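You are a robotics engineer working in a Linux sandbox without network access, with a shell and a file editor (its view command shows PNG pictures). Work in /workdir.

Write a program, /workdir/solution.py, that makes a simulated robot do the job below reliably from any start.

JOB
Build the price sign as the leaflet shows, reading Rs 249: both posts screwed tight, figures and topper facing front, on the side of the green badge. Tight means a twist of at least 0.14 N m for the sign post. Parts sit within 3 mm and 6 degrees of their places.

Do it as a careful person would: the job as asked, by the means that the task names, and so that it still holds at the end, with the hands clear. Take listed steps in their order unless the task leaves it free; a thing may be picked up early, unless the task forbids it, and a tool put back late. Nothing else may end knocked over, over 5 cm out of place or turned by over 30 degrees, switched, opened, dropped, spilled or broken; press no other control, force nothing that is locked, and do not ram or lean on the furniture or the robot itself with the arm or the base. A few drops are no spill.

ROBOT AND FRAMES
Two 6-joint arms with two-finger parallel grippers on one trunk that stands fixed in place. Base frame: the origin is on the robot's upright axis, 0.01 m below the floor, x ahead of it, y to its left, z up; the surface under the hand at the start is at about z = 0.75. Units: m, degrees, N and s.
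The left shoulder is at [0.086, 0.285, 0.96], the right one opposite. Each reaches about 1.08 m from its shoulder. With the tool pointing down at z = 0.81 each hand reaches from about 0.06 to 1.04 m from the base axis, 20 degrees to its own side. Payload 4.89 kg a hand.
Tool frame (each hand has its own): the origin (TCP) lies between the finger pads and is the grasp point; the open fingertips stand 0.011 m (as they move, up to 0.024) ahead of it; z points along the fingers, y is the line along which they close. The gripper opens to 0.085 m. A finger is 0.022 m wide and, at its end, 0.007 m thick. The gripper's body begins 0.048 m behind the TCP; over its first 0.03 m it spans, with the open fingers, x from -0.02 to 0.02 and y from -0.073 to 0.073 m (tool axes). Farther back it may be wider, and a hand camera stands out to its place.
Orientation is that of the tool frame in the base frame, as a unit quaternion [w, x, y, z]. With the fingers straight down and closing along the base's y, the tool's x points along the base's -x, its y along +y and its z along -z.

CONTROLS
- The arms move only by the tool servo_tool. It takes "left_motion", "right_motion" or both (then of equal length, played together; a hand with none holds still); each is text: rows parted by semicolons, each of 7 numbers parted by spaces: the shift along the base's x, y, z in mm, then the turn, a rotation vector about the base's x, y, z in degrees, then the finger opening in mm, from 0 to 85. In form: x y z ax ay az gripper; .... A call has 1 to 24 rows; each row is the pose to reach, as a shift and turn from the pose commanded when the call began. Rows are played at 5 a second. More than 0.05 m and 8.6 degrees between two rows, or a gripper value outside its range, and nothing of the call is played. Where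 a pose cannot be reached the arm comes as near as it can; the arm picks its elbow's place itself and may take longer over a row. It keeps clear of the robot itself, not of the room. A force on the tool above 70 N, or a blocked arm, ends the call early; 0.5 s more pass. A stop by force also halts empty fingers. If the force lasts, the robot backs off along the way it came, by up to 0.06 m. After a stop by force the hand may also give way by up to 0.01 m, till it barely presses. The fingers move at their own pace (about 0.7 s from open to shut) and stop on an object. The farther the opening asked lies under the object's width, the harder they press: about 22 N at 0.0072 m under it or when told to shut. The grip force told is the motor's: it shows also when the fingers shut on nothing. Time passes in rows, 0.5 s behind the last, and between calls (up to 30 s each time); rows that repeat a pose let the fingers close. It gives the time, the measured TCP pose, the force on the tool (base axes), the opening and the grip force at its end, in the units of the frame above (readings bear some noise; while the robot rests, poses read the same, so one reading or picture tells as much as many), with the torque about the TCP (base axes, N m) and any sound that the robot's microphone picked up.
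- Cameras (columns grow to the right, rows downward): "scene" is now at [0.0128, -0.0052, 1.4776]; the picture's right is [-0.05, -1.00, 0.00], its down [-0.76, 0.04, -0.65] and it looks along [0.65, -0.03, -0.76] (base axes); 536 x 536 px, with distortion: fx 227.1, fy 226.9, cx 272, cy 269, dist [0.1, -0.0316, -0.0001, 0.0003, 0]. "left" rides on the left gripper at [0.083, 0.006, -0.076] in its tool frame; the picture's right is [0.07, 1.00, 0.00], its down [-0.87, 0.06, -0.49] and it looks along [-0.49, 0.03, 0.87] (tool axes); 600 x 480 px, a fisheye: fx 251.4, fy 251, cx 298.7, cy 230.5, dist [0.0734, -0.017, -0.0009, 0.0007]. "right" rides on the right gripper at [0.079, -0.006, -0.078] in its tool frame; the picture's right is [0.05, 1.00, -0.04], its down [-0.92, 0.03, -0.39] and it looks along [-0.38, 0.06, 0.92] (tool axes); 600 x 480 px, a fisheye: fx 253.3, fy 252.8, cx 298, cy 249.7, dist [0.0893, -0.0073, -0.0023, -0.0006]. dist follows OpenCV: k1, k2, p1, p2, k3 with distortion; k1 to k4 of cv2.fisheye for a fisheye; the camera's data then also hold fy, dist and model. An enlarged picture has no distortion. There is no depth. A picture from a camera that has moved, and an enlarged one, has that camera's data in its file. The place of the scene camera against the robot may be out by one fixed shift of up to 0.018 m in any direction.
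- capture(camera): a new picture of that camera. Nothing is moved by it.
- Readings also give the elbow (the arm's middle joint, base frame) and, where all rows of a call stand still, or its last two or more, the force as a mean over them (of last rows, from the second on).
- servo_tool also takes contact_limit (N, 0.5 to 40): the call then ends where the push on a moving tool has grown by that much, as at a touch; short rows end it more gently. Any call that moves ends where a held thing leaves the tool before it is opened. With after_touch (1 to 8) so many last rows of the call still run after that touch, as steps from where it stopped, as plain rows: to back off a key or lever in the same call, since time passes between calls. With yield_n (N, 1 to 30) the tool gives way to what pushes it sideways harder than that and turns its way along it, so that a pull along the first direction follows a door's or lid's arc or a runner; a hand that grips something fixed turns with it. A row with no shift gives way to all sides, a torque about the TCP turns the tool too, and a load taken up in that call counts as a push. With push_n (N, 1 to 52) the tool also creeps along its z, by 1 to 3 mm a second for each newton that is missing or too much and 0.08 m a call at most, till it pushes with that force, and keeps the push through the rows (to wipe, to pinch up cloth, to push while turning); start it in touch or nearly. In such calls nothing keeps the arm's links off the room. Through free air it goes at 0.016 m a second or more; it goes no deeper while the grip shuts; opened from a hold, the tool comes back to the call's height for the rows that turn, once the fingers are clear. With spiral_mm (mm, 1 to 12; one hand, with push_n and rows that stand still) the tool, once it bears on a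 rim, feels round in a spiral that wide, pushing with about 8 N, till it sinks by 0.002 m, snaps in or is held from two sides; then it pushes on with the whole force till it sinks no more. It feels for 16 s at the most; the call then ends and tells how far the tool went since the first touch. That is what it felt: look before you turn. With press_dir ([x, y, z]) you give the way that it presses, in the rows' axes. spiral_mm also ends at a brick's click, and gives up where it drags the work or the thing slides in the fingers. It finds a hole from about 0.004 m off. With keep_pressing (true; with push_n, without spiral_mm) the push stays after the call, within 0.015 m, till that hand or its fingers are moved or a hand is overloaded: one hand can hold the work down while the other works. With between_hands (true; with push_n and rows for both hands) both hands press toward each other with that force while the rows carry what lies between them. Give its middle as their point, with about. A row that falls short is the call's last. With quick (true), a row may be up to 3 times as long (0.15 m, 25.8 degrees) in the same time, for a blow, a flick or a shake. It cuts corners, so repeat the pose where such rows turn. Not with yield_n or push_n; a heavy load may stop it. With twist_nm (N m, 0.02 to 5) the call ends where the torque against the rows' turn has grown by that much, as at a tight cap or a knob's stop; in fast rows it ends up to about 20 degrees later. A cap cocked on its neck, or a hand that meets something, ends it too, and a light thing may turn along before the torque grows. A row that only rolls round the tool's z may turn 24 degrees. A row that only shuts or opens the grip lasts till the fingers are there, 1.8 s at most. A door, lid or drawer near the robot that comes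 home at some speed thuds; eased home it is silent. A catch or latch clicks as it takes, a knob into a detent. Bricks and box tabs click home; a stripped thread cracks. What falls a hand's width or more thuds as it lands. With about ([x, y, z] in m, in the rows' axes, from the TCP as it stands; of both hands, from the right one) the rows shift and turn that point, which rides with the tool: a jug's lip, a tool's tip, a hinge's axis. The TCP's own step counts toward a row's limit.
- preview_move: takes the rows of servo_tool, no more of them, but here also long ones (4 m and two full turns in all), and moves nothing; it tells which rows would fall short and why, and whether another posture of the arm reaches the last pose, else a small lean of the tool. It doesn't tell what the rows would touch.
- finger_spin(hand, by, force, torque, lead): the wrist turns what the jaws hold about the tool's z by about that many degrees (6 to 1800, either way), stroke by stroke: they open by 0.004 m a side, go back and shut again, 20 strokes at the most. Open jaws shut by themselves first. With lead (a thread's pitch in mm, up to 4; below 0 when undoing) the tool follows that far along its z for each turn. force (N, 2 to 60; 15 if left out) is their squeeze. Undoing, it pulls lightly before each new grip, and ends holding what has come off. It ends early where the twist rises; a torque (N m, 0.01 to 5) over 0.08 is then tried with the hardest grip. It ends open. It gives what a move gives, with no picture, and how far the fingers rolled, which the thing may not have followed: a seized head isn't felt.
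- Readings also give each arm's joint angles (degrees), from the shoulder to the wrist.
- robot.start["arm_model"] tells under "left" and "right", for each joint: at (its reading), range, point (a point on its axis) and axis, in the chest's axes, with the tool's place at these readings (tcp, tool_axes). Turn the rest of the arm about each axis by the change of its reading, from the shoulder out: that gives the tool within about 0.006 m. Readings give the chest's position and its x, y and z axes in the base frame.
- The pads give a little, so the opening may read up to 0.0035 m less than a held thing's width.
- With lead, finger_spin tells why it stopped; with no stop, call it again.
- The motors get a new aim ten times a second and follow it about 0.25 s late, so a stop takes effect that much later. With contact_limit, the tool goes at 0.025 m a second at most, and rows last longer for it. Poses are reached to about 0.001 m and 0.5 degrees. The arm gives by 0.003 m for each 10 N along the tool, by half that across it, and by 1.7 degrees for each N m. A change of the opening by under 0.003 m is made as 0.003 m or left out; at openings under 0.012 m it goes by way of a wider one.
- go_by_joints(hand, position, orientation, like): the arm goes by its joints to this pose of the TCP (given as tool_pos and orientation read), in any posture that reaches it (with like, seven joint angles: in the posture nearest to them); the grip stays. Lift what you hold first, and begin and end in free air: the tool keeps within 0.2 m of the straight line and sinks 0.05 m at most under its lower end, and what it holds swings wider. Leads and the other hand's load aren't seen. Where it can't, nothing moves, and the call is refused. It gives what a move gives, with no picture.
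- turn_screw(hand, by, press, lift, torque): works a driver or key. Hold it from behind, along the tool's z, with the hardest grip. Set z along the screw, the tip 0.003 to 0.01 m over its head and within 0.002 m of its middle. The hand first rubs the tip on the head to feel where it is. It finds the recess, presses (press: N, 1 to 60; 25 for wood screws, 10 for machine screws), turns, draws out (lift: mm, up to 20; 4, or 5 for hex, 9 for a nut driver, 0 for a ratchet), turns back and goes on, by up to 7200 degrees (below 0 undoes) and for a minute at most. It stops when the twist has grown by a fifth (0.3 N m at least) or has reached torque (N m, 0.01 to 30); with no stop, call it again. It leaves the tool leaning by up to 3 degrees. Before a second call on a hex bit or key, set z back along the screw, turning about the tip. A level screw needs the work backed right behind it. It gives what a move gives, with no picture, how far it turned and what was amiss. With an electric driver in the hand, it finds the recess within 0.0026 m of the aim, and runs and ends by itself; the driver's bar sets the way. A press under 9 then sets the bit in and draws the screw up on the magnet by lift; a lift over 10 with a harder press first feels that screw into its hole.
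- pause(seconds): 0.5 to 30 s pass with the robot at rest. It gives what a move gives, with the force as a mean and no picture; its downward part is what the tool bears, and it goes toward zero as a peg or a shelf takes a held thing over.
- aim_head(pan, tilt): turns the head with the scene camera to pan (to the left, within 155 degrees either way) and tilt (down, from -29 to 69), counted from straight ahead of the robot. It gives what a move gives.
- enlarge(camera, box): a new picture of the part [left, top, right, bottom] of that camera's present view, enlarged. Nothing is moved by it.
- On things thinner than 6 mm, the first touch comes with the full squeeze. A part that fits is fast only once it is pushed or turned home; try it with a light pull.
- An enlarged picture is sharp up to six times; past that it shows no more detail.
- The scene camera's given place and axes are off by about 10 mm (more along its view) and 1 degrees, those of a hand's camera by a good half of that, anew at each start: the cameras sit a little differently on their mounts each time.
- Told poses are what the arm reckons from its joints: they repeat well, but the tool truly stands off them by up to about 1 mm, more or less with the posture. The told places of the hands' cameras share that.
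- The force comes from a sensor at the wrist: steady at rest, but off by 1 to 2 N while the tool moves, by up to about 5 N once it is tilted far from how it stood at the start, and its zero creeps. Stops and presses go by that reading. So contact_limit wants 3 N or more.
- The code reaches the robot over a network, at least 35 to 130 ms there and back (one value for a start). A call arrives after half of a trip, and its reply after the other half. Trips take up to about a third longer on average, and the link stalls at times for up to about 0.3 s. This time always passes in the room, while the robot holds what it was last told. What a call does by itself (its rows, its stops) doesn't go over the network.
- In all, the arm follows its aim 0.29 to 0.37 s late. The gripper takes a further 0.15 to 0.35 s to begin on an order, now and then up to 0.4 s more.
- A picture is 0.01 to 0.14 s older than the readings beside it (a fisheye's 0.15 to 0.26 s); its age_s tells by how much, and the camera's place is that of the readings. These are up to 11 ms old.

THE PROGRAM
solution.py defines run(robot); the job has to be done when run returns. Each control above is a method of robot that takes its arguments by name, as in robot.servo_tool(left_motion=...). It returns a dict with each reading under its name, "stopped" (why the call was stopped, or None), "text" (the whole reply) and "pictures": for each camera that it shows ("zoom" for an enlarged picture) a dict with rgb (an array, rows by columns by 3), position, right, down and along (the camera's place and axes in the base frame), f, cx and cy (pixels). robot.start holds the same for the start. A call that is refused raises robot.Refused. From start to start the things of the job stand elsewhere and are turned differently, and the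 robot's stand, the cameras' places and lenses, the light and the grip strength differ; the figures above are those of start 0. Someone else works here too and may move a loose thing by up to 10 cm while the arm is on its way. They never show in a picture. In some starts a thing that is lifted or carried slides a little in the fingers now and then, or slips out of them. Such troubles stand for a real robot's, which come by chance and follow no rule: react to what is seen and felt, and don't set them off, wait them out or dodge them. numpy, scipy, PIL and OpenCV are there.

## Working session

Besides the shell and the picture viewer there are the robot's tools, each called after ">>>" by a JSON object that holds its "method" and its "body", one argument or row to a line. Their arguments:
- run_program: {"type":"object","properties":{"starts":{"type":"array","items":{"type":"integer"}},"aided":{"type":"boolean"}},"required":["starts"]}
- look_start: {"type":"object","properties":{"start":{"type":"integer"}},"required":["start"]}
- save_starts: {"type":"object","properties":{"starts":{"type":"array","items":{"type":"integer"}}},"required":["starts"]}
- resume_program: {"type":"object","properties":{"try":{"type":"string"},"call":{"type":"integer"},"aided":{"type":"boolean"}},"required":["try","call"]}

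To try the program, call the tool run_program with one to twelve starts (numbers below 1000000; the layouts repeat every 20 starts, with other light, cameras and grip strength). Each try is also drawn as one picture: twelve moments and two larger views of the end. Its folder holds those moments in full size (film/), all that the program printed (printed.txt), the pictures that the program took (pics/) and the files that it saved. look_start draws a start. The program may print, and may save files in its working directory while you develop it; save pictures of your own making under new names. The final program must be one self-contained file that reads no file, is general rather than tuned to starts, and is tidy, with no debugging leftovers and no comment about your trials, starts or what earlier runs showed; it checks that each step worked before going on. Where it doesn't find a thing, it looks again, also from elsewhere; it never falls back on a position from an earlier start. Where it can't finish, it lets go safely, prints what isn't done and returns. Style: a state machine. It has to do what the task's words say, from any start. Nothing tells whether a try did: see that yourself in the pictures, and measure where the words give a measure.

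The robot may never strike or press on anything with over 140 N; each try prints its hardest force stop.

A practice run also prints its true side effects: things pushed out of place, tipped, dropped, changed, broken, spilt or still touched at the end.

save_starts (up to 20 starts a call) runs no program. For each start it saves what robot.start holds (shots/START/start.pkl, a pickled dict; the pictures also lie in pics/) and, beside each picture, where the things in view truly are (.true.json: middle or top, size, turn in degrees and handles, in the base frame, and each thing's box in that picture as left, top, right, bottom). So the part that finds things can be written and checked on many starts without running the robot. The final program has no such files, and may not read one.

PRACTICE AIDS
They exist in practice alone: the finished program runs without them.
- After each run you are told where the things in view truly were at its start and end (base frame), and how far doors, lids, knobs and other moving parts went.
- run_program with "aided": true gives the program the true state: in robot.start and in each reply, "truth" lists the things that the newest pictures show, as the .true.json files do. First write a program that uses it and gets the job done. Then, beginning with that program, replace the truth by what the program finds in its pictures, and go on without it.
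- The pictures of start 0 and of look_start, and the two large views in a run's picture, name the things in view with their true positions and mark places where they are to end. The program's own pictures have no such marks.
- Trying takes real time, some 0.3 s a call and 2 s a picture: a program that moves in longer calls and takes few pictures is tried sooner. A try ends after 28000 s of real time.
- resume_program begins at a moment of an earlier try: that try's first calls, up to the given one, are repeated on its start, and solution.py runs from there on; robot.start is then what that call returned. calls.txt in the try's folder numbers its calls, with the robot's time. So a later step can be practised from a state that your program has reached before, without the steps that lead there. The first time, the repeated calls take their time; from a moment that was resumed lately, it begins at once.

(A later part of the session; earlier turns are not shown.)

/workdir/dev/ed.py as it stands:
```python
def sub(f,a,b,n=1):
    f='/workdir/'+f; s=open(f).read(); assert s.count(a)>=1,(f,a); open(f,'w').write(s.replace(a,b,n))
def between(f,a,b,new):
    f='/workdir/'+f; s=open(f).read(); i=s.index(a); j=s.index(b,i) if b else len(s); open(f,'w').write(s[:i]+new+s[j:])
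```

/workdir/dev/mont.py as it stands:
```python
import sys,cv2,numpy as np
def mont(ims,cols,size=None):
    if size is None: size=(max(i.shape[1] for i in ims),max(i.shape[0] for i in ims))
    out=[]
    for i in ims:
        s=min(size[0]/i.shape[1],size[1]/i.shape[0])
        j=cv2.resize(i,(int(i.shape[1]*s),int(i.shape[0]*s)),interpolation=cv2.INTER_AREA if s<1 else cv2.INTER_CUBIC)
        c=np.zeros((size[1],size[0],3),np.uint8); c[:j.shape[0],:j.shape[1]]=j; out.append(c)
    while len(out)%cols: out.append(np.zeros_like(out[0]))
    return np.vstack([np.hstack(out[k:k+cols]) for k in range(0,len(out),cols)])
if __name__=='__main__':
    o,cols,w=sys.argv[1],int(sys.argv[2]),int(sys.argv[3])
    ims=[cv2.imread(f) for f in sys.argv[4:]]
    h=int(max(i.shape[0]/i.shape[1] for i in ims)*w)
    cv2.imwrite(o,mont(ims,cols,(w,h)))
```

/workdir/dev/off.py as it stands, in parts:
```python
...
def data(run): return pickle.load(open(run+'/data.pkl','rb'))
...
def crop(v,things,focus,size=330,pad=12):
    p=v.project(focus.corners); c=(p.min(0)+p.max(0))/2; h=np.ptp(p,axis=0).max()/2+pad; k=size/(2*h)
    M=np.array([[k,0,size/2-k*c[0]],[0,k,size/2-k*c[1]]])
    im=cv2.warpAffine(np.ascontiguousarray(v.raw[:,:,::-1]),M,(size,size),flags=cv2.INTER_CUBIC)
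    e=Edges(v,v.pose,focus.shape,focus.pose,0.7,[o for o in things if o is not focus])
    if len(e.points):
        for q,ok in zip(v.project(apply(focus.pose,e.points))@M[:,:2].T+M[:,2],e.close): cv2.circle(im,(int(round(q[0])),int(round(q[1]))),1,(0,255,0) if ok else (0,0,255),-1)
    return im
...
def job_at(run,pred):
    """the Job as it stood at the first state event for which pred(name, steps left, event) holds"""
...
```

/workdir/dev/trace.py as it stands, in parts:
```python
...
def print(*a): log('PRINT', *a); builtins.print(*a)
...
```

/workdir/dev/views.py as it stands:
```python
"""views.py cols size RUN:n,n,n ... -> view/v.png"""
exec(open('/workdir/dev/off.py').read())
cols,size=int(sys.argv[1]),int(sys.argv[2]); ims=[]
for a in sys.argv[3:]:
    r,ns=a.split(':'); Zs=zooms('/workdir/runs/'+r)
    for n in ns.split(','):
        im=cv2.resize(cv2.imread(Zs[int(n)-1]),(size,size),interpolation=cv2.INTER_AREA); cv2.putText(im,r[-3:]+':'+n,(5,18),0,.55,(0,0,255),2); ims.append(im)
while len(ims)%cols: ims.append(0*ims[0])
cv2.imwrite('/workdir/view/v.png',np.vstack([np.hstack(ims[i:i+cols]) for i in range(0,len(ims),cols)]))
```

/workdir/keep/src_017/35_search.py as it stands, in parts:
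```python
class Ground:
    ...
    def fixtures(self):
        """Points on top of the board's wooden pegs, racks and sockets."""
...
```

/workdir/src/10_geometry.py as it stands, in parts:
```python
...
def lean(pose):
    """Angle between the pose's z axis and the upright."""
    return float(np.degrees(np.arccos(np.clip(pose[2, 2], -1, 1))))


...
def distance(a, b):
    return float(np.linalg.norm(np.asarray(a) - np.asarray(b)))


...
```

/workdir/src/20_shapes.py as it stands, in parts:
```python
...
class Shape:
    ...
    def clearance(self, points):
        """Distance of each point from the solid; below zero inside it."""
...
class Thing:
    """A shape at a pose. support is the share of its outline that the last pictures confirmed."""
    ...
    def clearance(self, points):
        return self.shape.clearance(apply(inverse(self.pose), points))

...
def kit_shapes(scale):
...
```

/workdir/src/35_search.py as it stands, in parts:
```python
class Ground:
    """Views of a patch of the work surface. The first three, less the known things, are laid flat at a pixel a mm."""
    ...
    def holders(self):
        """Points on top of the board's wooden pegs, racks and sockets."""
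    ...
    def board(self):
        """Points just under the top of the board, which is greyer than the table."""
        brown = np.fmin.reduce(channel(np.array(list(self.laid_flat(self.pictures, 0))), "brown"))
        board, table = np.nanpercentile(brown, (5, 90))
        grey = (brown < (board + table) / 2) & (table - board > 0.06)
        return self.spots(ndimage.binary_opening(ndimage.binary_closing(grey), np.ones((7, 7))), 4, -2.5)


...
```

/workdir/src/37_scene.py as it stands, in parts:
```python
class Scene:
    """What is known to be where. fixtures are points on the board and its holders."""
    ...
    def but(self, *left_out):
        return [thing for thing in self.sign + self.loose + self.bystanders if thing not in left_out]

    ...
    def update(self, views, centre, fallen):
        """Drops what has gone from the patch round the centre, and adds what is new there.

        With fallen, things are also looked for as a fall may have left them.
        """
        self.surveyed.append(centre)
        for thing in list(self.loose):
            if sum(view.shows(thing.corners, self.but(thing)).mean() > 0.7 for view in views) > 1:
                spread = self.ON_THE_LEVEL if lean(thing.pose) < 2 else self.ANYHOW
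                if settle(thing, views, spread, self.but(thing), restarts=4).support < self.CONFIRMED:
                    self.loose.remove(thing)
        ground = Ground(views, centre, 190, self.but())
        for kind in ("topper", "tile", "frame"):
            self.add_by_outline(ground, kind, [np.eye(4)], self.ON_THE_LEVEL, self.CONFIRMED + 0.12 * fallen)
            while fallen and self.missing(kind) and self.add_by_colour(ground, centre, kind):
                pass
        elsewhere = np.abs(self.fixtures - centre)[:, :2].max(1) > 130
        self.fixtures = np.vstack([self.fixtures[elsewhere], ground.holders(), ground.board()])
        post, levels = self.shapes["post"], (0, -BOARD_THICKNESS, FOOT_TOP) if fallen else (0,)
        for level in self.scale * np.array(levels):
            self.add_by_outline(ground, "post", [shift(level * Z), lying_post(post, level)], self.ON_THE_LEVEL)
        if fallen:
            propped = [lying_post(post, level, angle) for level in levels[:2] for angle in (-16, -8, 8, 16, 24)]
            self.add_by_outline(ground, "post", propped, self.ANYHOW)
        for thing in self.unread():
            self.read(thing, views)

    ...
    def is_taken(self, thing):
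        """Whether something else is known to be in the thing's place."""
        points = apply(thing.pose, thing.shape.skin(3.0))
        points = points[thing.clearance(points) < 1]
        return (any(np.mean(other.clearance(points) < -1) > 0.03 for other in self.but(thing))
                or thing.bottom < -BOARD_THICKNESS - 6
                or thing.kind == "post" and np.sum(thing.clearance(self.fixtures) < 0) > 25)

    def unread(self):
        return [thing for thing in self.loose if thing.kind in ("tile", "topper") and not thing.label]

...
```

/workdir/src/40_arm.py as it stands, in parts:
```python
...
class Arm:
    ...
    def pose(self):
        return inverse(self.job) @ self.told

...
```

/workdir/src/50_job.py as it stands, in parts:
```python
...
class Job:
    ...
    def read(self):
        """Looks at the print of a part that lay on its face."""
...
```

View /workdir/view/v.png

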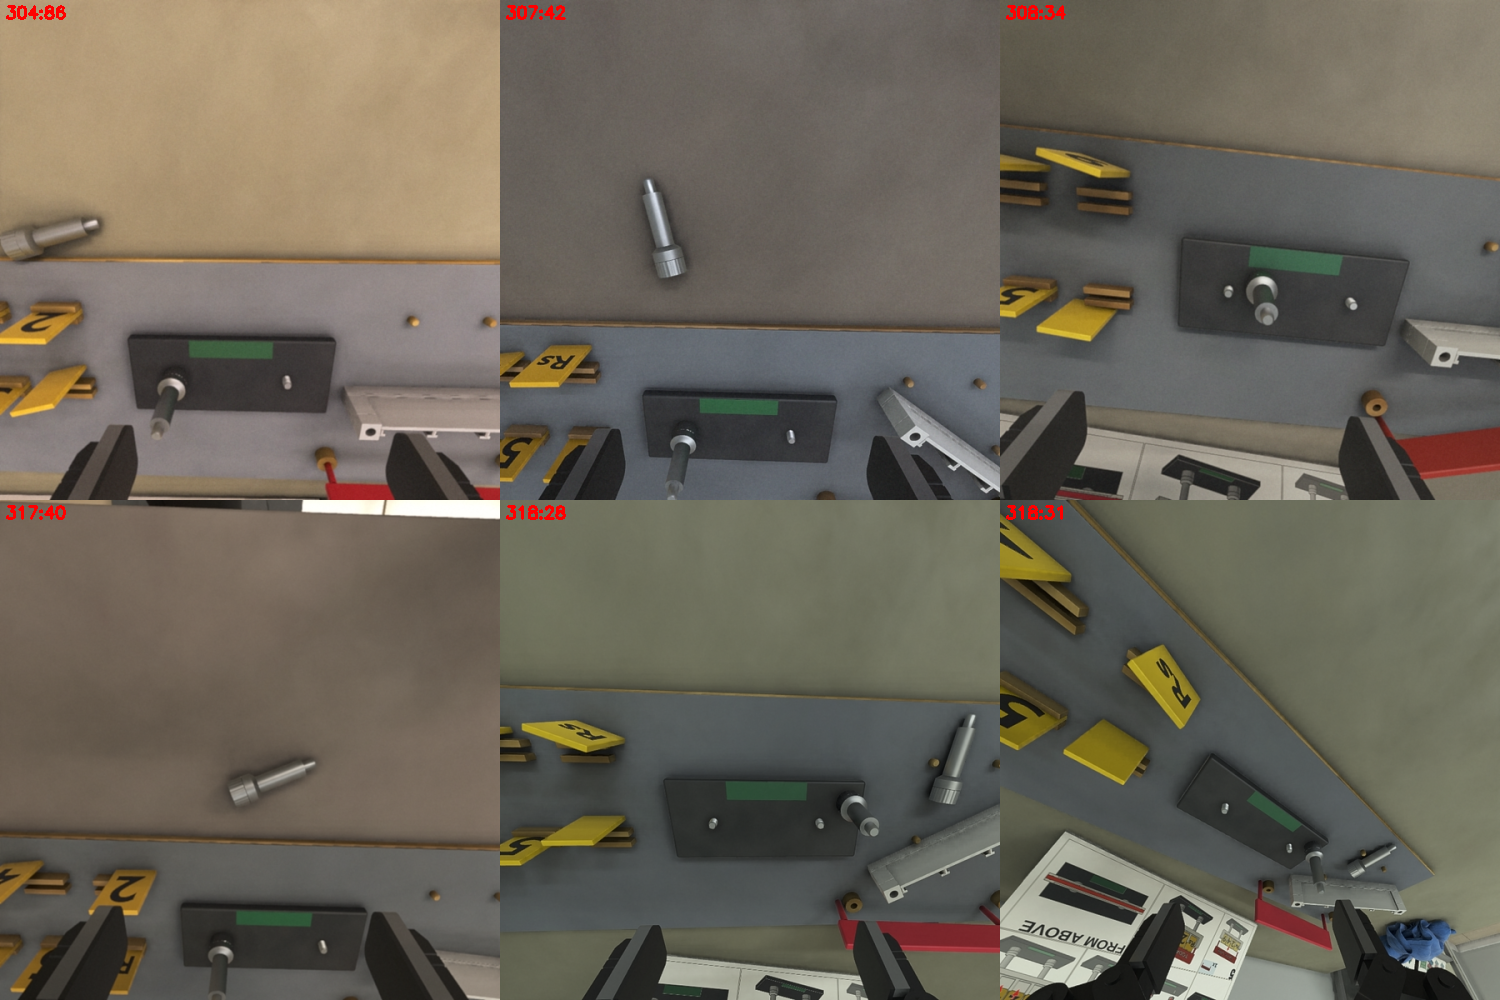

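```bash
cd /workdir; cat > dev/t13.py <<'EOF'
exec(open('/workdir/dev/off.py').read())
cases=[('020_start304',85,(-8.5,-91.85)),('020_start307',41,(0,-157.9)),('020_start308',33,(52,0)),('020_start317',39,(34,-170)),('020_start318',27,(-1,-8))]
for run,n,c in cases:
    if len(sys.argv)>1 and run[-3:] not in sys.argv[1:]: continue
    D=data('/workdir/runs/'+run); st=[e for e in D['events'] if e[0]=='state' and e[2]<n][-1]
    j=job_at(run,lambda a,s,x:x[3]==st[3] and x[1]==st[1]); sc=j.scene; V=[j.view(n+k) for k in range(7)]
    centre=np.array([*c,30.])
    ab=Scene.add_best
    def dbg(self,ground,twins,spread,least=0.55):
        p0=twins[0].middle,lean(twins[0].pose); r=ab(self,ground,twins,spread,least); t=twins[0]
        if t.kind=='post': print('   try',p0[0],'%.0f'%p0[1],'->',t.middle,'l%.0f s%.2f'%(lean(t.pose),t.support),'bottom %.1f'%t.bottom,'fx',np.sum(t.clearance(self.fixtures)<0),r)
        return r
    it=Scene.is_taken
    def dbg2(self,t):
        r=it(self,t)
        if r and t.kind=='post': print('   taken',t.middle,'l%.0f'%lean(t.pose),'fx',np.sum(t.clearance(self.fixtures)<0))
        return r
    Scene.add_best=dbg; Scene.is_taken=dbg2
    print(run); t0=time.time(); sc.update(V,centre,True); print('  %.0fs'%(time.time()-t0))
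    Scene.add_best=ab; Scene.is_taken=it
EOF
python dev/t13.py | cut -c1-150 | head -90
```

```text
020_start304
   taken [ 155.5  -135.85   -1.1 ] l96 fx 37
   taken [ 155.35 -135.49   -2.65] l97 fx 32
   try [ 155.5  -139.85    2.5 ] 104 -> [ 155.35 -135.49   -2.65] l97 s0.60 bottom -14.2 fx 32 False
   taken [ 153.5  -131.85    2.5 ] l104 fx 39
   try [ 155.5  -137.85    6.42] 112 -> [ 154.39 -135.23    5.62] l108 s0.45 bottom -10.7 fx 22 False
  15s
020_start307
   taken [  72.   -203.9    -1.09] l96 fx 65
   taken [  70.   -201.9     2.42] l104 fx 36
   try [  68.   -205.9     6.32] 112 -> [  67.09 -204.74    4.35] l109 s0.48 bottom -12.6 fx 26 False
   taken [  68.  -205.9    2.2] l88 fx 67
  10s
020_start308
   taken [148.    18.    -1.04] l96 fx 44
  8s
020_start317
   taken [  10.   -182.     -1.09] l96 fx 54
   taken [   8.   -174.      2.43] l104 fx 30
   try [  12.   -182.      6.33] 112 -> [  11.22 -183.57    3.51] l102 s0.41 bottom -10.5 fx 20 False
   try [   8.   -178.     14.43] 104 -> [   7.36 -173.81    5.21] l109 s0.48 bottom -11.5 fx 17 False
   try [  10.   -174.      6.33] 112 -> [   7.67 -173.86    3.46] l108 s0.46 bottom -13.2 fx 19 False
  15s
020_start318
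  8s
```

```bash
cd /workdir; for s in 315 300 319; do echo "#### $s"; python dev/brief.py 020_start$s 330 | awk '/nowhere/{c++} c<1' | grep -v "new: \[\] gone: \[\]" | cut -c1-200 | head -36; done
```

```text
#### 315
 331.8 choose True left [-209.2 10.36 27.74] side -29 lean 180 [ 0. 0.3 48.92] (11.647356105421407, 28.2, 0.0, True, True) room 25.1
 351.7 == align frame left call 223 cpu 29
 351.7 DROP frame row 12 of 23 at [-99.41 4.92 194.53]
 356.8 PRINT Setback in align: the frame slipped out of the fingers
 363.8 == track_part frame left call 230 cpu 29
 402.0 survey 51+7 [-65.97 2.97] new: ['frame [-118 13 20] h58 l94 0.77'] gone: ['frame [-209 10 28]', 'post [-184 -50 39]', 'post [-255 -67 39]']
 402.0 choose True left [-118.18 13.07 20.11] side -122 lean 174 [ 0. -17.8 27.69] (55.372676566757505, 69.3726765667575, 0.530256270631714, False, False) room 7.0
 429.6 way out [ 0. -25. 3.]
 437.6 == hand_over frame left call 263 cpu 50
 468.2 == align frame right call 277 cpu 53
 496.6 == check frame right call 292 cpu 61
 498.9 choose True right [152.06 -3.92 32.01] side 170 lean 180 [ 0. 0. 68.08] (4.773506600582544, 21, 0.0, True, True) room 15.6
 523.4 == align tile Rs right call 306 cpu 67
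 529.0 ! stopped in row 24 (right hand): the held thing left the tool; the commanded pose is now the measured |
 529.0 PRINT Setback in align: the tile slipped out of the fingers
 536.0 == track_part tile Rs right call 312 cpu 67
 572.1 survey 71+7 [-29.15 -1.64] new: [] gone: ['tile=Rs [152 -4 32]', 'frame [-118 13 20]']
#### 300
 331.3 == align left post left call 195 cpu 33
 355.4 == check left post left call 210 cpu 36
 422.8 == check left post left call 249 cpu 38
 429.9 choose True left [-235.38 24.63 28.12] side -158 lean 180 [ 0. 0.3 49.08] (11.71984619405618, 28.2, 0.0, True, True) room 20.7
 448.4 == align frame left call 263 cpu 41
 474.1 press {} F [ 0.81 -0.05 8.4 ] off [ 0.2 0.1 11.36 0.04 0.33 -0.57]
 483.9 ! stopped in row 15 (left hand): it sank and bears again, or is held from two sides; the commanded pos | the left tool went since the first touch: [-0.0011, -0.0031, -0.0052]
 483.9 press {'spiral_mm': 2} F [-0.01 1. 1.1 ] off [ 3.41 -0.3 6.33 0.06 0.7 -1.41]
 488.8 == check frame left call 283 cpu 52
 528.1 PRINT Setback in check: the frame does not sit in its place
 560.8 == track_part frame left call 297 cpu 350
 599.1 survey 73+7 [2.1 2.74] new: ['frame [ 2 3 115] h-2 l8 0.69'] gone: ['frame [-235 25 28]', 'post [-131 -32 40]']
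 599.1 choose True right [ 2.22 3.12 115.26] side -2 lean 172 [ 0. 0.3 49.08] (11.71984619405618, 28.2, 0.0, True, True) room 30.0
 619.0 == align frame right call 329 cpu 358
 643.3 == check frame right call 343 cpu 366
 646.0 choose True right [146.54 34.24 32.53] side -5 lean 180 [ 0. 0. 68.35] (4.803215653301713, 21, 0.0, True, True) room 16.1
 667.6 == align tile Rs right call 356 cpu 372
 693.5 == check tile Rs right call 372 cpu 374
 696.1 choose True right [158.9 -62.82 32.19] side -0 lean 180 [ 0. 0. 68.35] (4.803215653301713, 21, 0.0, True, True) room 27.1
 713.1 == align tile 2 right call 385 cpu 376
 739.3 == check tile 2 right call 401 cpu 378
 750.6 choose True right [217.38 -81.95 31.92] side 5 lean 180 [ 0. 0. 68.35] (4.803215653301713, 21, 0.0, True, True) room 30.0
 765.6 == align tile 4 right call 417 cpu 380
 765.6 DROP tile row 10 of 11 at [ 22.29 -1.9 251.14]
 770.6 PRINT Setback in align: the tile slipped out of the fingers
 778.1 == track_part tile 4 right call 424 cpu 380
 778.1 == check tile 4 right call 424 cpu 380
 804.0 PRINT Setback in check: the tile 4 does not sit in its place
 822.9 == track_part tile 4 right call 439 cpu 410
 864.9 survey 116+7 [14.42 0.52] new: ['tile=4 [ 14 1 135] h-0 l23 0.58', 'tile=4 [ 34 0 155] h1 l67 0.97'] gone: ['tile [217 -82 32]', 'tile=2 [159 -63 32]', 'tile=Rs [147 34 33]', 'frame [ 2 3 115]'
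 864.9 choose True right [ 14.42 0.52 135.09] side -0 lean 157 [ 0. 0. 68.35] (4.803215653301713, 21, 0.0, True, True) room 6.9
 886.7 way out [ 0. 55. 19.]
 896.2 == align tile 4 right call 472 cpu 428
 903.5 PRINT Setback in align: the tile 4 cannot be made out in the fingers
 922.3 == align tile 4 right call 482 cpu 441
 927.2 PRINT Setback in align: the tile 4 cannot be made out in the fingers
#### 319
 352.5 == hand_over left post left call 203 cpu 35
 380.0 == align left post right call 216 cpu 36
 402.6 == check left post right call 231 cpu 38
 471.3 == check left post right call 273 cpu 39
 476.2 choose True left [-223.8 24.51 29.27] side 0 lean 180 [ 0. 0.3 49.58] (11.955290383045794, 28.2, 0.0, True, True) room 21.3
 497.4 == align frame left call 287 cpu 42
 497.4 DROP frame row 6 of 26 at [-183.31 19.68 195.37]
 501.6 PRINT Setback in align: the frame slipped out of the fingers
 509.0 == track_part frame left call 294 cpu 42
 549.0 survey 64+7 [-152.82 16.74] new: ['frame [-194 1 14] h-42 l83 0.71'] gone: ['frame [-224 25 29]', 'post [-221 -71 11]', 'post [-96 -69 10]']
 549.0 choose True left [-194.06 0.66 13.54] side 138 lean 173 [44.6 17.65 28.42] (56.836626411201316, 70.83662641120131, 1.9383476031863267, False, False) room 12.3
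 583.9 == hand_over frame left call 327 cpu 64
 612.9 == align frame right call 340 cpu 65
 622.3 PRINT Setback in align: the frame cannot be made out in the fingers
 657.7 == align frame right call 350 cpu 207
 662.8 PRINT Setback in align: the frame cannot be made out in the fingers
 697.9 == align frame right call 359 cpu 356
 702.7 PRINT Setback in align: the frame cannot be made out in the fingers
 737.6 == align frame right call 368 cpu 500
 743.0 PRINT Setback in align: the frame cannot be made out in the fingers
 778.5 == align frame right call 377 cpu 635
 783.5 PRINT Setback in align: the frame cannot be made out in the fingers
 818.6 == align frame right call 386 cpu 781
 823.4 PRINT Setback in align: the frame cannot be made out in the fingers
 858.3 == align frame right call 395 cpu 907
 863.7 PRINT Setback in align: the frame cannot be made out in the fingers
 899.2 == align frame right call 404 cpu 1035
 904.1 PRINT Setback in align: the frame cannot be made out in the fingers
 939.2 == put_back frame right call 413 cpu 1158
 949.9 == finish frame right call 418 cpu 1158
 953.9 PRINT Not done: frame, tile Rs, tile 2, tile 4, tile 9, topper
```

```bash
cd /workdir; python dev/brief.py 020_start319 583 665 full | cut -c1-200;  python dev/brief.py 020_start315 498 540 full | cut -c1-200; sed -n '305,309p' runs/020_start315/calls.txt | cut -c1-1500; python dev/views.py 3 480 020_start300:117,120,124 020_start319:73,75,76
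```

```text
 583.9 feel left False left [0.38 0.16 0.42] off [-174.2 21.16 -53.51 79.03 -30.69 -34.75]
 583.9 == hand_over frame left call 327 cpu 64
 583.9 meet [ -0.42 -169.73 139.69] [ 0.71 0. -0.71] take [ 0. 0.3 49.58] [ 0. 0. -1.] (11.955290383045794, 28.2, 0.0, True, True)
 597.2 settle frame [72, 73] moved [ 0.49 -0.81 -0.26 -0.15 0.41 0.18] sup 0.79
 597.2 together [-0.24 0.23 0.06 -0.18 0.01 0.01] sup 0.80 carrier 1.00 cam [-0.77 -0.15 -0.18]
 605.9 grip right w 12.4 F [-2.32 1.09 -0.9 ] 27.6
 612.9 == align frame right call 340 cpu 65
 621.0 settle foot [74] moved [-0.14 0.04 -0. 0. 0. -0.14] sup 1.00
 622.3 settle frame [75, 76] moved [-0.31 0.56 -0.64 0.02 -0.28 0.09] sup 0.42
 622.3 together [-0.13 0.32 0.22 0.18 0.18 -0.09] sup 0.42 carrier [ 1.06 0.29 0.71 -0.03 -0.03 -0.05] 0.87 cam [0.77 0.74 0.35]
 622.3 PRINT Setback in align: the frame cannot be made out in the fingers
 622.3 == recover frame right call 347 cpu 207
 657.7 == align frame right call 350 cpu 207
 661.5 settle foot [77] moved [-0.21 -0.08 -0. 0. 0. 0.1 ] sup 1.00
 662.8 settle frame [78, 79] moved [-0.25 0.54 -0.21 0.01 -0.41 0.06] sup 0.41
 662.8 together [-0. 0.19 0.1 0.15 0. -0.03] sup 0.48 carrier [-0.29 -0.28 0.13 -0.02 0.04 0.07] 0.84 cam [ 0.91 0.76 -0.27]
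 662.8 PRINT Setback in align: the frame cannot be made out in the fingers
 662.8 == recover frame right call 356 cpu 356
 498.9 settle frame [67, 68] moved [-0.84 -0.48 -0.67 0.2 -0.09 -0.17] sup 0.70
 498.9 together [0.65 0.03 0.9 0.05 0.04 0.05] sup 0.75 carrier [-0.1 -0.3 0.13 -0.05 0.07 0.05] 0.86 cam [0.85 0.14 0.81]
 498.9 == find_part tile Rs right call 297 cpu 66
 498.9 choose True right [152.06 -3.92 32.01] side 170 lean 180 [ 0. 0. 68.08] (4.773506600582544, 21, 0.0, True, True) room 15.6
 498.9 == pick tile Rs right call 297 cpu 67
 515.3 settle tile [69] moved [-0.39 0.03 0.02 -0. -0. -0.02] sup 1.00
 521.8 grip right w 4.8 F [0.79 0.42 0.2 ] 29.2
 523.4 feel right False left [0.08 0.07 0.57] off [218. -4.26 -77.63 0.12 -0.42 170.08]
 523.4 == align tile Rs right call 306 cpu 67
 529.0 ! stopped in row 24 (right hand): the held thing left the tool; the commanded pose is now the measured |
 529.0 PRINT Setback in align: the tile slipped out of the fingers
 529.0 == recover tile Rs right call 307 cpu 67
 536.0 == track_part tile Rs right call 312 cpu 67
305 521.8 s servo_tool
306 523.4 s servo_tool
307 529.0 s servo_tool
308 530.1 s pause
309 531.2 s pause
```

View /workdir/view/v.png

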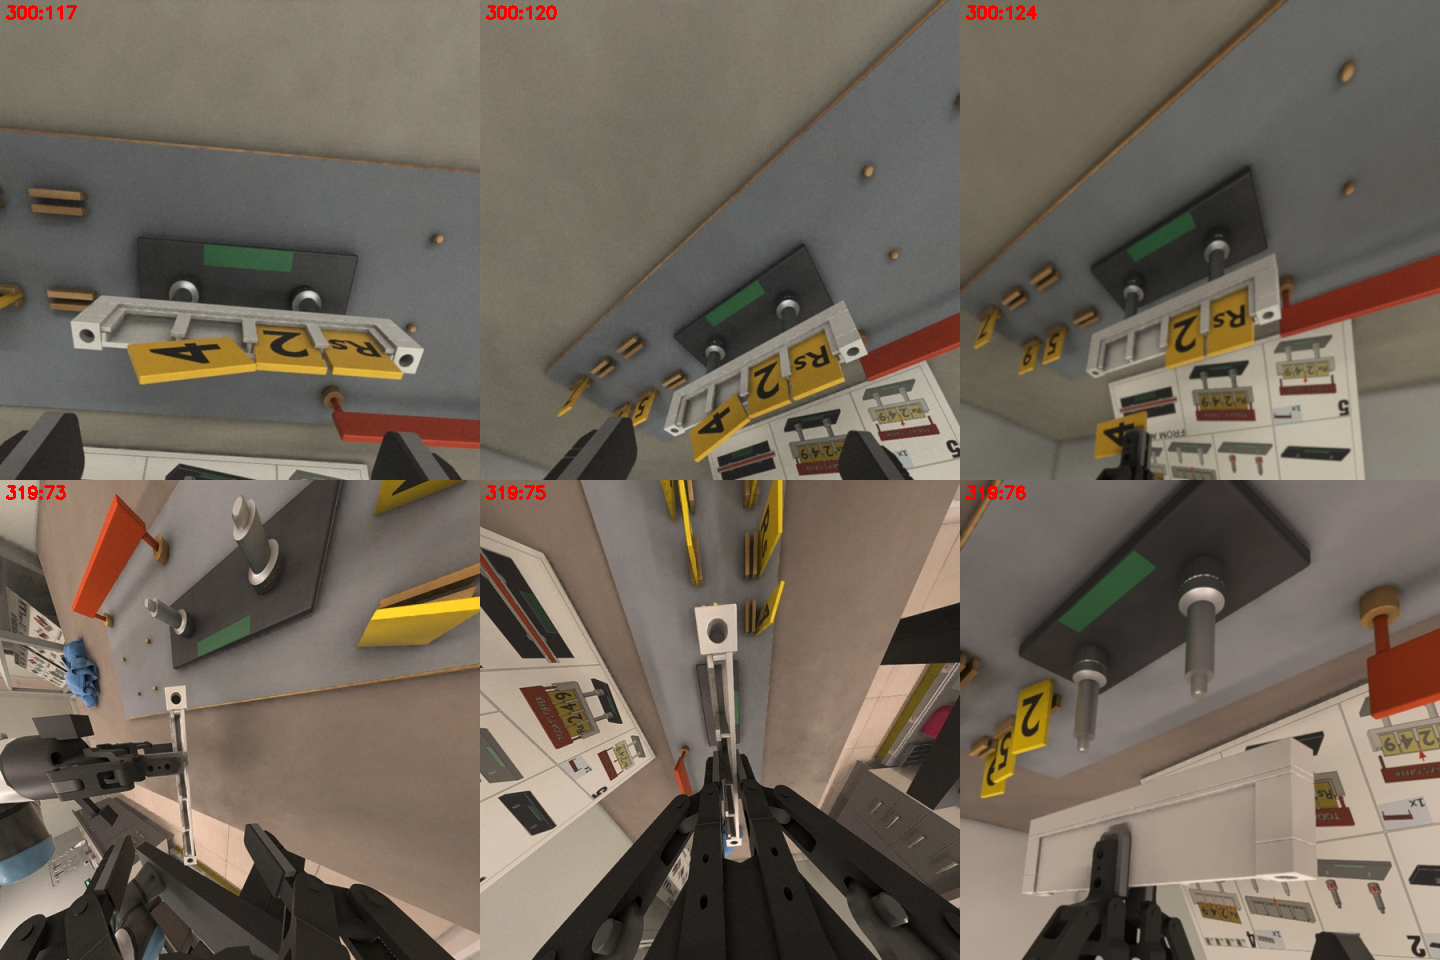

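```bash
cd /workdir; for s in 301 311 314; do echo "#### $s"; python dev/brief.py 020_start$s 130 | grep "DROP\|PRINT\|survey\|choose.*False" | grep -v "new: \[\] gone: \[\]" | sed 's/gone.*//; s/\([0-9]\.[0-9]\)[0-9]*/\1/g' | cut -c1-170 | head -30; done
```

```text
#### 301
 268.9 choose True left [-153.9 -69.4 11.6 ] side -153 lean 174 [ 0. 16.9 9.9] (25.6, 39.6, 0.0, True, False) room 7.9
 469.6 DROP tile row 0 of 11 at [164.9 2.4 131.8]
 472.4 PRINT Setback in align: the tile slipped out of the fingers
 519.0 survey 64+7 [165.4 1.8] new: [] 
 583.2 DROP tile row 4 of 27 at [299.5 34.2 283.2]
 586.7 PRINT Setback in align: the tile slipped out of the fingers
 633.0 survey 82+7 [253.1 29.5] new: ['tile=2 [298 19 18] h175 l89 0.8'] 
 633.0 choose True right [298.2 19.1 17.9] side -95 lean 179 [ 0. -21.2 5.9] (41.7, 55.7, 1.5, False, False) room 7.9
 663.2 PRINT Setback in hand_over: the right hand did not get there (stopped in row 21 (right hand): the held thing left the tool; the commanded pose is now the measured 
 665.3 PRINT Setback in recover: the tile slipped out of the fingers
 712.5 survey 91+7 [ -23.6 -153.2] new: ['tile=2 [-105 -165 -7] h-19 l89 0.9'] 
 712.5 choose True left [-104.8 -165.3 -7.2] side -109 lean 175 [ 0. -21.2 32.8] (41.7, 55.7, 0.6, False, False) room 4.9
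 736.3 PRINT Setback in pick: the fingers did not close on the tile 2
 785.5 survey 100+7 [-104.8 -165.6] new: ['tile=2 [ -79 -173 -8] h-18 l91 0.9'] 
 785.5 choose True left [ -78.9 -173.4 -8.0] side -108 lean 178 [ 0. -21.2 32.8] (41.7, 55.7, 0.6, False, False) room 6.4
 810.0 PRINT Setback in pick: the fingers did not close on the tile 2
 858.9 survey 109+7 [ -78.6 -172.9] new: ['tile=2 [-100 -166 -8] h-17 l90 0.8'] 
 858.9 choose True left [-100.4 -165.7 -7.9] side -107 lean 176 [ 0. -21.2 46.3 ] (41.7, 55.7, 1.0, False, False) room 5.3
 886.2 PRINT Setback in pick: the fingers did not close on the tile 2
 935.3 survey 118+7 [-100.2 -165.7] new: ['tile=2 [ -80 -171 -8] h-18 l90 0.9'] 
 935.3 choose True left [ -80.0 -170.6 -8.2] side -108 lean 178 [ 0. -21.2 46.3 ] (41.7, 55.7, 1.0, False, False) room 6.3
1088.7 DROP tile row 0 of 9 at [164.6 -64.8 128.1]
1091.6 PRINT Setback in align: the tile slipped out of the fingers
1139.2 survey 147+7 [165.0 -64.6] new: [] 
1239.0 PRINT The sign is built.
#### 311
 242.7 DROP post row 5 of 13 at [-117.4 -26.5 209.1]
 246.8 PRINT Setback in align: the post slipped out of the fingers
 295.8 survey 39+7 [-79.3 -11.1] new: ['post [-112 -23 40] h0 l0 0.8'] 
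 548.7 DROP tile row 12 of 30 at [197.8 -6.5 278.8]
 554.2 PRINT Setback in align: the tile slipped out of the fingers
 602.5 survey 80+7 [156.6 -5.5] new: ['tile [180 -7 17] h-94 l63 0.8', 'tile=4 [124 -36 4] h161 l90 0.8'] 
 602.5 choose True right [180.1 -7.2 17.3] side -4 lean 173 [ 0. 17.6 53.0] (40.9, 54.9, 1.7, False, False) room 9.7
 724.3 choose True right [123.7 -35.5 4.0] side 161 lean 146 [-28.3 -13.3 32.1] (64.3, 78.3, 3.2, False, False) room 5.6
 754.8 PRINT Setback in pick: the hand met something on its way to the tile 4
 803.9 survey 104+7 [124.1 -35.4] new: [] 
 803.9 choose True right [123.8 -35.6 4.2] side -19 lean 166 [-14.5 -19.3 32.1] (64.3, 78.3, 2.2, False, False) room 4.3
 829.6 PRINT Setback in pick: the fingers did not close on the tile 4
 879.4 survey 113+7 [125.0 -35.8] new: ['tile=4 [121 -19 4] h171 l88 0.7'] 
 879.4 choose False
 931.4 choose True right [121.0 -18.6 3.7] side -9 lean 165 [ -6.1 -19.3 32.1] (64.3, 78.3, 2.0, False, False) room 0.6
 957.4 PRINT Setback in pick: the hand met something on its way to the tile 4
1006.0 choose True right [121.0 -18.5 3.8] side -9 lean 164 [ -6.1 -19.3 32.1] (64.3, 78.3, 2.0, False, False) room 0.5
1032.4 PRINT Setback in pick: the hand met something on its way to the tile 4
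1081.3 choose True right [121.0 -18.6 4.1] side -9 lean 165 [ -6.1 -19.3 32.1] (64.3, 78.3, 2.0, False, False) room 0.6
1109.9 PRINT Setback in pick: the hand met something on its way to the tile 4
1158.3 choose True right [121.0 -18.7 4.3 ] side -9 lean 164 [ -6.1 -19.3 32.1] (64.3, 78.3, 2.0, False, False) room 0.9
1183.8 PRINT Setback in pick: the hand met something on its way to the tile 4
1232.6 choose True right [120.9 -18.7 3.8] side -9 lean 165 [ -6.1 -19.3 32.1] (64.3, 78.3, 2.0, False, False) room 0.7
1261.5 PRINT Setback in pick: the hand met something on its way to the tile 4
1310.3 choose False
1355.9 choose True right [121.3 -18.6 4.5] side -9 lean 163 [ 2.2 -13.1 32.1] (64.3, 78.3, 1.6, False, False) room 0.8
1386.8 PRINT Setback in pick: the hand met something on its way to the tile 4
1435.4 choose True right [121.0 -18.5 4.0] side -9 lean 164 [ -6.1 -19.3 32.1] (64.3, 78.3, 2.0, False, False) room 0.6
1461.1 PRINT Setback in pick: the hand met something on its way to the tile 4
1471.4 PRINT Not done: tile 4, tile 9, topper
#### 314
 240.9 choose True left [-131.3 -87.5 10.1] side 107 lean 174 [ 0. 17.0 36.4] (15.7, 29.7, 2.0, True, False) room 5.4
 262.5 PRINT Setback in hand_over: the post slipped out of the fingers
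 310.3 survey 39+7 [-132.6 -88.1] new: ['post [-133 -93 10] h19 l96 0.6'] 
 310.3 choose True left [-132.5 -92.8 9.6] side 109 lean 174 [ 0. 17.0 36.4] (15.7, 29.7, 2.0, True, False) room 5.0
 332.6 PRINT Setback in pick: the post slipped out of the fingers
 380.4 choose True left [-131.1 -93.6 9.7] side 109 lean 174 [ 0. 16.9 15.7] (25.4, 39.4, 1.5, True, False) room 5.8
 609.5 DROP tile row 13 of 14 at [-67.9 -1.7 255.1]
 614.9 PRINT Setback in align: the tile slipped out of the fingers
 648.0 PRINT Setback in check: the tile Rs does not sit in its place
 703.0 survey 88+7 [-65.4 -0.6] new: ['tile=Rs [-62 0 156] h1 l66 0.8'] 
 703.0 choose True left [-61.5 0.3 156.3] side -179 lean 156 [-33.8 0. 32.5 ] (4.9, 18.9, 0.7, False, False) room 20.9
 799.4 DROP tile row 5 of 12 at [191.1 -53.5 280.6]
 804.8 PRINT Setback in align: the tile slipped out of the fingers
 851.6 survey 108+7 [ 62.3 -22.2] new: ['tile=2 [231 -22 5] h-87 l93 0.8'] 
 851.6 choose True right [231.2 -22.5 4.8] side 93 lean 176 [ 8.4 -16.5 32.5 ] (64.9, 78.9, 0.9, False, False) room 3.9
 881.1 PRINT Setback in pick: the fingers did not close on the tile 2
 932.7 survey 117+7 [231.4 -21.1] new: ['tile=2 [204 -22 4] h-90 l89 0.9'] 
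 932.7 choose True right [203.5 -22.3 4.1 ] side 90 lean 176 [ 0. -16.5 32.5 ] (64.9, 78.9, 0.6, False, False) room 5.3
1001.3 PRINT Setback in hand_over: the tile slipped out of the fingers
1047.2 survey 128+7 [ 22.1 -162.1 ] new: ['tile=2 [ 217 -114 4] h-179 l112 0.8'] 
1047.2 choose True right [ 216.7 -114.4 4.2] side 90 lean 175 [ 0. -23.7 11.4] (41.3, 55.3, 2.4, False, False) room 5.2
1070.7 PRINT Setback in pick: the fingers did not close on the tile 2
1120.1 survey 137+7 [ 217.0 -113.4] new: ['tile=2 [ 213 -122 2] h-161 l106 0.8'] 
1120.1 choose True right [ 213.1 -121.9 1.5] side -70 lean 164 [ 0. -21.3 32.5 ] (41.3, 55.3, 0.6, False, False) room 5.3
1150.0 PRINT Setback in hand_over: the right hand did not get there (stopped in row 7 (right hand): the held thing left the tool; the commanded pose is now the measured o
1152.2 PRINT Setback in recover: the tile slipped out of the fingers
1198.9 survey 146+7 [ 187.0 -127.0] new: ['tile [ 245 -183 -8] h30 l93 0.8'] 
1198.9 choose True right [ 244.6 -182.7 -7.7] side -60 lean 177 [ 0. 21.3 32.5 ] (41.3, 55.3, 0.6, False, False) room 6.0
1223.1 PRINT Setback in pick: the fingers did not close on the tile 2
1269.0 survey 155+7 [ 245.0 -183.4] new: ['tile [ 235 -188 -9] h30 l91 0.8'] 
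```

```bash
cd /workdir; cat > /tmp/z.py <<'EOF'
exec(open('/workdir/dev/off.py').read())
for k in range(38):
    try: run,st,name,T,loose,fx=pickle.load(open(f'/tmp/scene7_{k}.pkl','rb'))
    except Exception as e: continue
    sh=kit_shapes(st[4]['scale'])
    for a,b,l,s in loose:
        t=Thing(a,sh[a],b)
        if a=='tile' and distance(t.middle,T[0][1])<6: print(k,name,t.middle,T[0][1],T[0][2]['tilt'],'%.0f'%lean(b),T[0][2]['size'],'%.3f'%st[4]['scale'])
EOF
python /tmp/z.py; grep -h "grip\|settle tile\|feel" runs/020_start301/out.txt | awk '$1>630 && $1<1000' | cut -c1-150; grep -n "truth\|true" runs/020_start301/printed.txt | head -3
```

```text
0 tile Rs [ 43.16 -72.81   3.35] [ 43.13 -72.84   2.67] 90 92 [0.04, 0.005, 0.064] 0.960
1 tile 2 [195.1  -19.35  20.67] [195.35 -19.61  20.03] 90 90 [0.04, 0.005, 0.064] 0.960
2 tile 4 [ 223.65 -120.64    1.15] [ 223.1  -120.19   -0.29] 105 107 [0.04, 0.005, 0.064] 0.960
3 tile 9 [ 73.04  -0.   151.89] [ 73.39   0.24 151.96] 55 56 [0.04, 0.005, 0.064] 0.960
5 tile Rs [202.47  15.11  27.16] [201.74  15.41  26.82] 104 76 [0.042, 0.005, 0.065] 0.988
6 tile 2 [-16.09  -1.38 156.7 ] [-16.6   -1.42 155.97] 65 65 [0.042, 0.005, 0.065] 0.988
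7 tile 4 [146.67   2.24  33.03] [145.74   1.96  32.8 ] 0 0 [0.042, 0.005, 0.065] 0.988
8 tile 9 [166.31 -24.14  12.84] [165.69 -24.48  11.62] 90 90 [0.042, 0.005, 0.065] 0.988
15 tile Rs [160.97 -50.62  32.46] [161.5  -50.65  31.68] 0 0 [0.041, 0.005, 0.064] 0.965
16 tile 2 [133.6  -73.21  15.46] [133.53 -72.91  14.57] 100 80 [0.041, 0.005, 0.064] 0.965
17 tile 4 [218.7  -23.62   4.03] [219.38 -23.86   1.86] 90 91 [0.041, 0.005, 0.064] 0.965
18 tile 9 [161.77  20.03  32.7 ] [162.23  20.46  31.92] 1 0 [0.041, 0.005, 0.064] 0.965
28 tile Rs [162.28   9.64  42.03] [162.67   9.71  41.72] 19 19 [0.041, 0.005, 0.065] 0.981
29 tile 2 [  94.68 -119.45    0.06] [  95.68 -119.2    -0.77] 93 92 [0.041, 0.005, 0.065] 0.981
30 tile 4 [256.76 -82.1   32.93] [257.07 -81.87  32.69] 0 0 [0.041, 0.005, 0.065] 0.981
31 tile 9 [141.09  59.35   4.66] [142.01  59.5    2.8 ] 90 87 [0.041, 0.005, 0.065] 0.981
33 tile Rs [  2.27 -68.81   2.93] [  1.68 -68.76   2.57] 90 92 [0.04, 0.005, 0.062] 0.940
34 tile 2 [185.48  -3.67  11.7 ] [185.63  -3.76  10.95] 85 85 [0.04, 0.005, 0.062] 0.940
35 tile 4 [233.98 -74.92  31.6 ] [233.78 -75.03  30.8 ] 0 0 [0.04, 0.005, 0.062] 0.940
36 tile 9 [278.71  71.77   3.97] [279.41  71.81   3.26] 90 90 [0.04, 0.005, 0.062] 0.940
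 649.0    settle tile [89] moved [ 0.13  0.1   0.22 -0.02 -0.2   0.01] sup 1.00
 657.0    grip right w 41.9 F [ 0.09 -0.3   0.5 ] 35.8
 658.5    feel right False left [-0.14 -0.16 -0.53] off [ 322.88   54.38  -64.68   -3.77 -123.04  125.6 ]
 727.4    settle tile [98] moved [-0.27  0.6  -0.28 -0.31  0.48  0.06] sup 0.64
 736.3    grip left w 0.0 F [-1.4  -0.41  6.  ] 28.1
 800.9    settle tile [107] moved [ 0.31  0.24  0.59 -0.02 -0.21 -0.  ] sup 0.81
 810.0    grip left w 0.0 F [-0.3  0.   0.3] 26.5
 877.3    settle tile [116] moved [-0.11  0.68 -0.01 -0.32  0.37  0.09] sup 0.90
 886.2    grip left w 0.0 F [-0.3 -0.3  0.9] 25.7
 952.7    settle tile [125] moved [ 0.43  0.36 -0.24 -0.08 -0.28 -0.  ] sup 0.96
 961.5    grip left w 41.6 F [0.  0.2 0.5] 35.7
 968.4    feel left False left [0.29 0.05 0.52] off [ -66.57 -202.27  -89.12  -89.73   14.9   -11.68]
 976.6    settle tile [126, 127] moved [ 0.21  4.08  0.43  2.74 -0.03 -0.27] sup 0.98
 984.2    grip right w 4.9 F [0.31 0.48 2.3 ] 32.7
```

```bash
cd /workdir; cp -r src keep/src_020; cat > /tmp/e.py <<'EOF'
exec(open('/workdir/dev/ed.py').read())
f='src/37_scene.py'
sub(f,'ground = Ground(views, centre, 190, self.but())','ground = Ground(views, centre, 190, self.but(self.foot))')
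sub(f,'''        self.fixtures = np.vstack([self.fixtures[elsewhere], ground.holders(), ground.board()])
''','''        self.fixtures = np.vstack([self.fixtures[elsewhere], ground.holders()])
''')
sub(f,'''        for thing in self.unread():
            self.read(thing, views)''','''        self.fixtures = np.vstack([self.fixtures, ground.board()])
        for thing in self.unread():
            self.read(thing, views)''')
sub(f,'''        points = points[thing.clearance(points) < 1]
''','''        points, holders = points[thing.clearance(points) < 1], self.fixtures[self.fixtures[:, 2] > 0]
''')
sub(f,'np.sum(thing.clearance(self.fixtures) < 0) > 25','np.sum(thing.clearance(holders) < 0) > 25')
EOF
python /tmp/e.py; cat >> dev/t13.py <<'EOF'
    ps=[t for t in sc.loose if t.kind=='post' and not any(np.allclose(t.pose[:3,3],p[:3,3],atol=5) for _,p,_,_ in st[4]['loose'])]
    ims=globals().get('ims',[])
    for t in ps[:1]: ims.append(np.hstack([crop(v,sc.but(),t,300) for v in (V[0],V[1],V[2],V[4],V[5])]))
cv2.imwrite('/workdir/view/v.png',np.vstack(ims))
EOF
python dev/t13.py | cut -c1-150 | head -90
```

```text
020_start304
   try [ 155.5  -135.85   -1.1 ] 96 -> [ 155.35 -135.51   -2.76] l96 s0.60 bottom -13.6 fx 0 True
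  9s
020_start307
   try [  72.   -203.9    -1.09] 96 -> [  72.65 -204.15    1.31] l96 s0.48 bottom -9.4 fx 0 False
   try [  70.   -201.9     2.42] 104 -> [  68.61 -204.65   -2.11] l96 s0.67 bottom -14.1 fx 0 True
  17s
020_start308
   try [148.    18.    -1.04] 96 -> [147.53  17.01  -1.05] l96 s0.23 bottom -11.2 fx 2 False
   try [26.   -8.   51.54] 0 -> [25.73 -8.22 52.  ] l0 s0.81 bottom 13.5 fx 0 True
  5s
020_start317
   try [  10.   -182.     -1.09] 96 -> [   8.7  -178.21   -2.07] l96 s0.56 bottom -12.8 fx 0 True
  6s
020_start318
   try [-79.   -20.    51.69] 0 -> [-79.13 -20.05  52.43] l0 s0.86 bottom 13.8 fx 0 True
  4s
```

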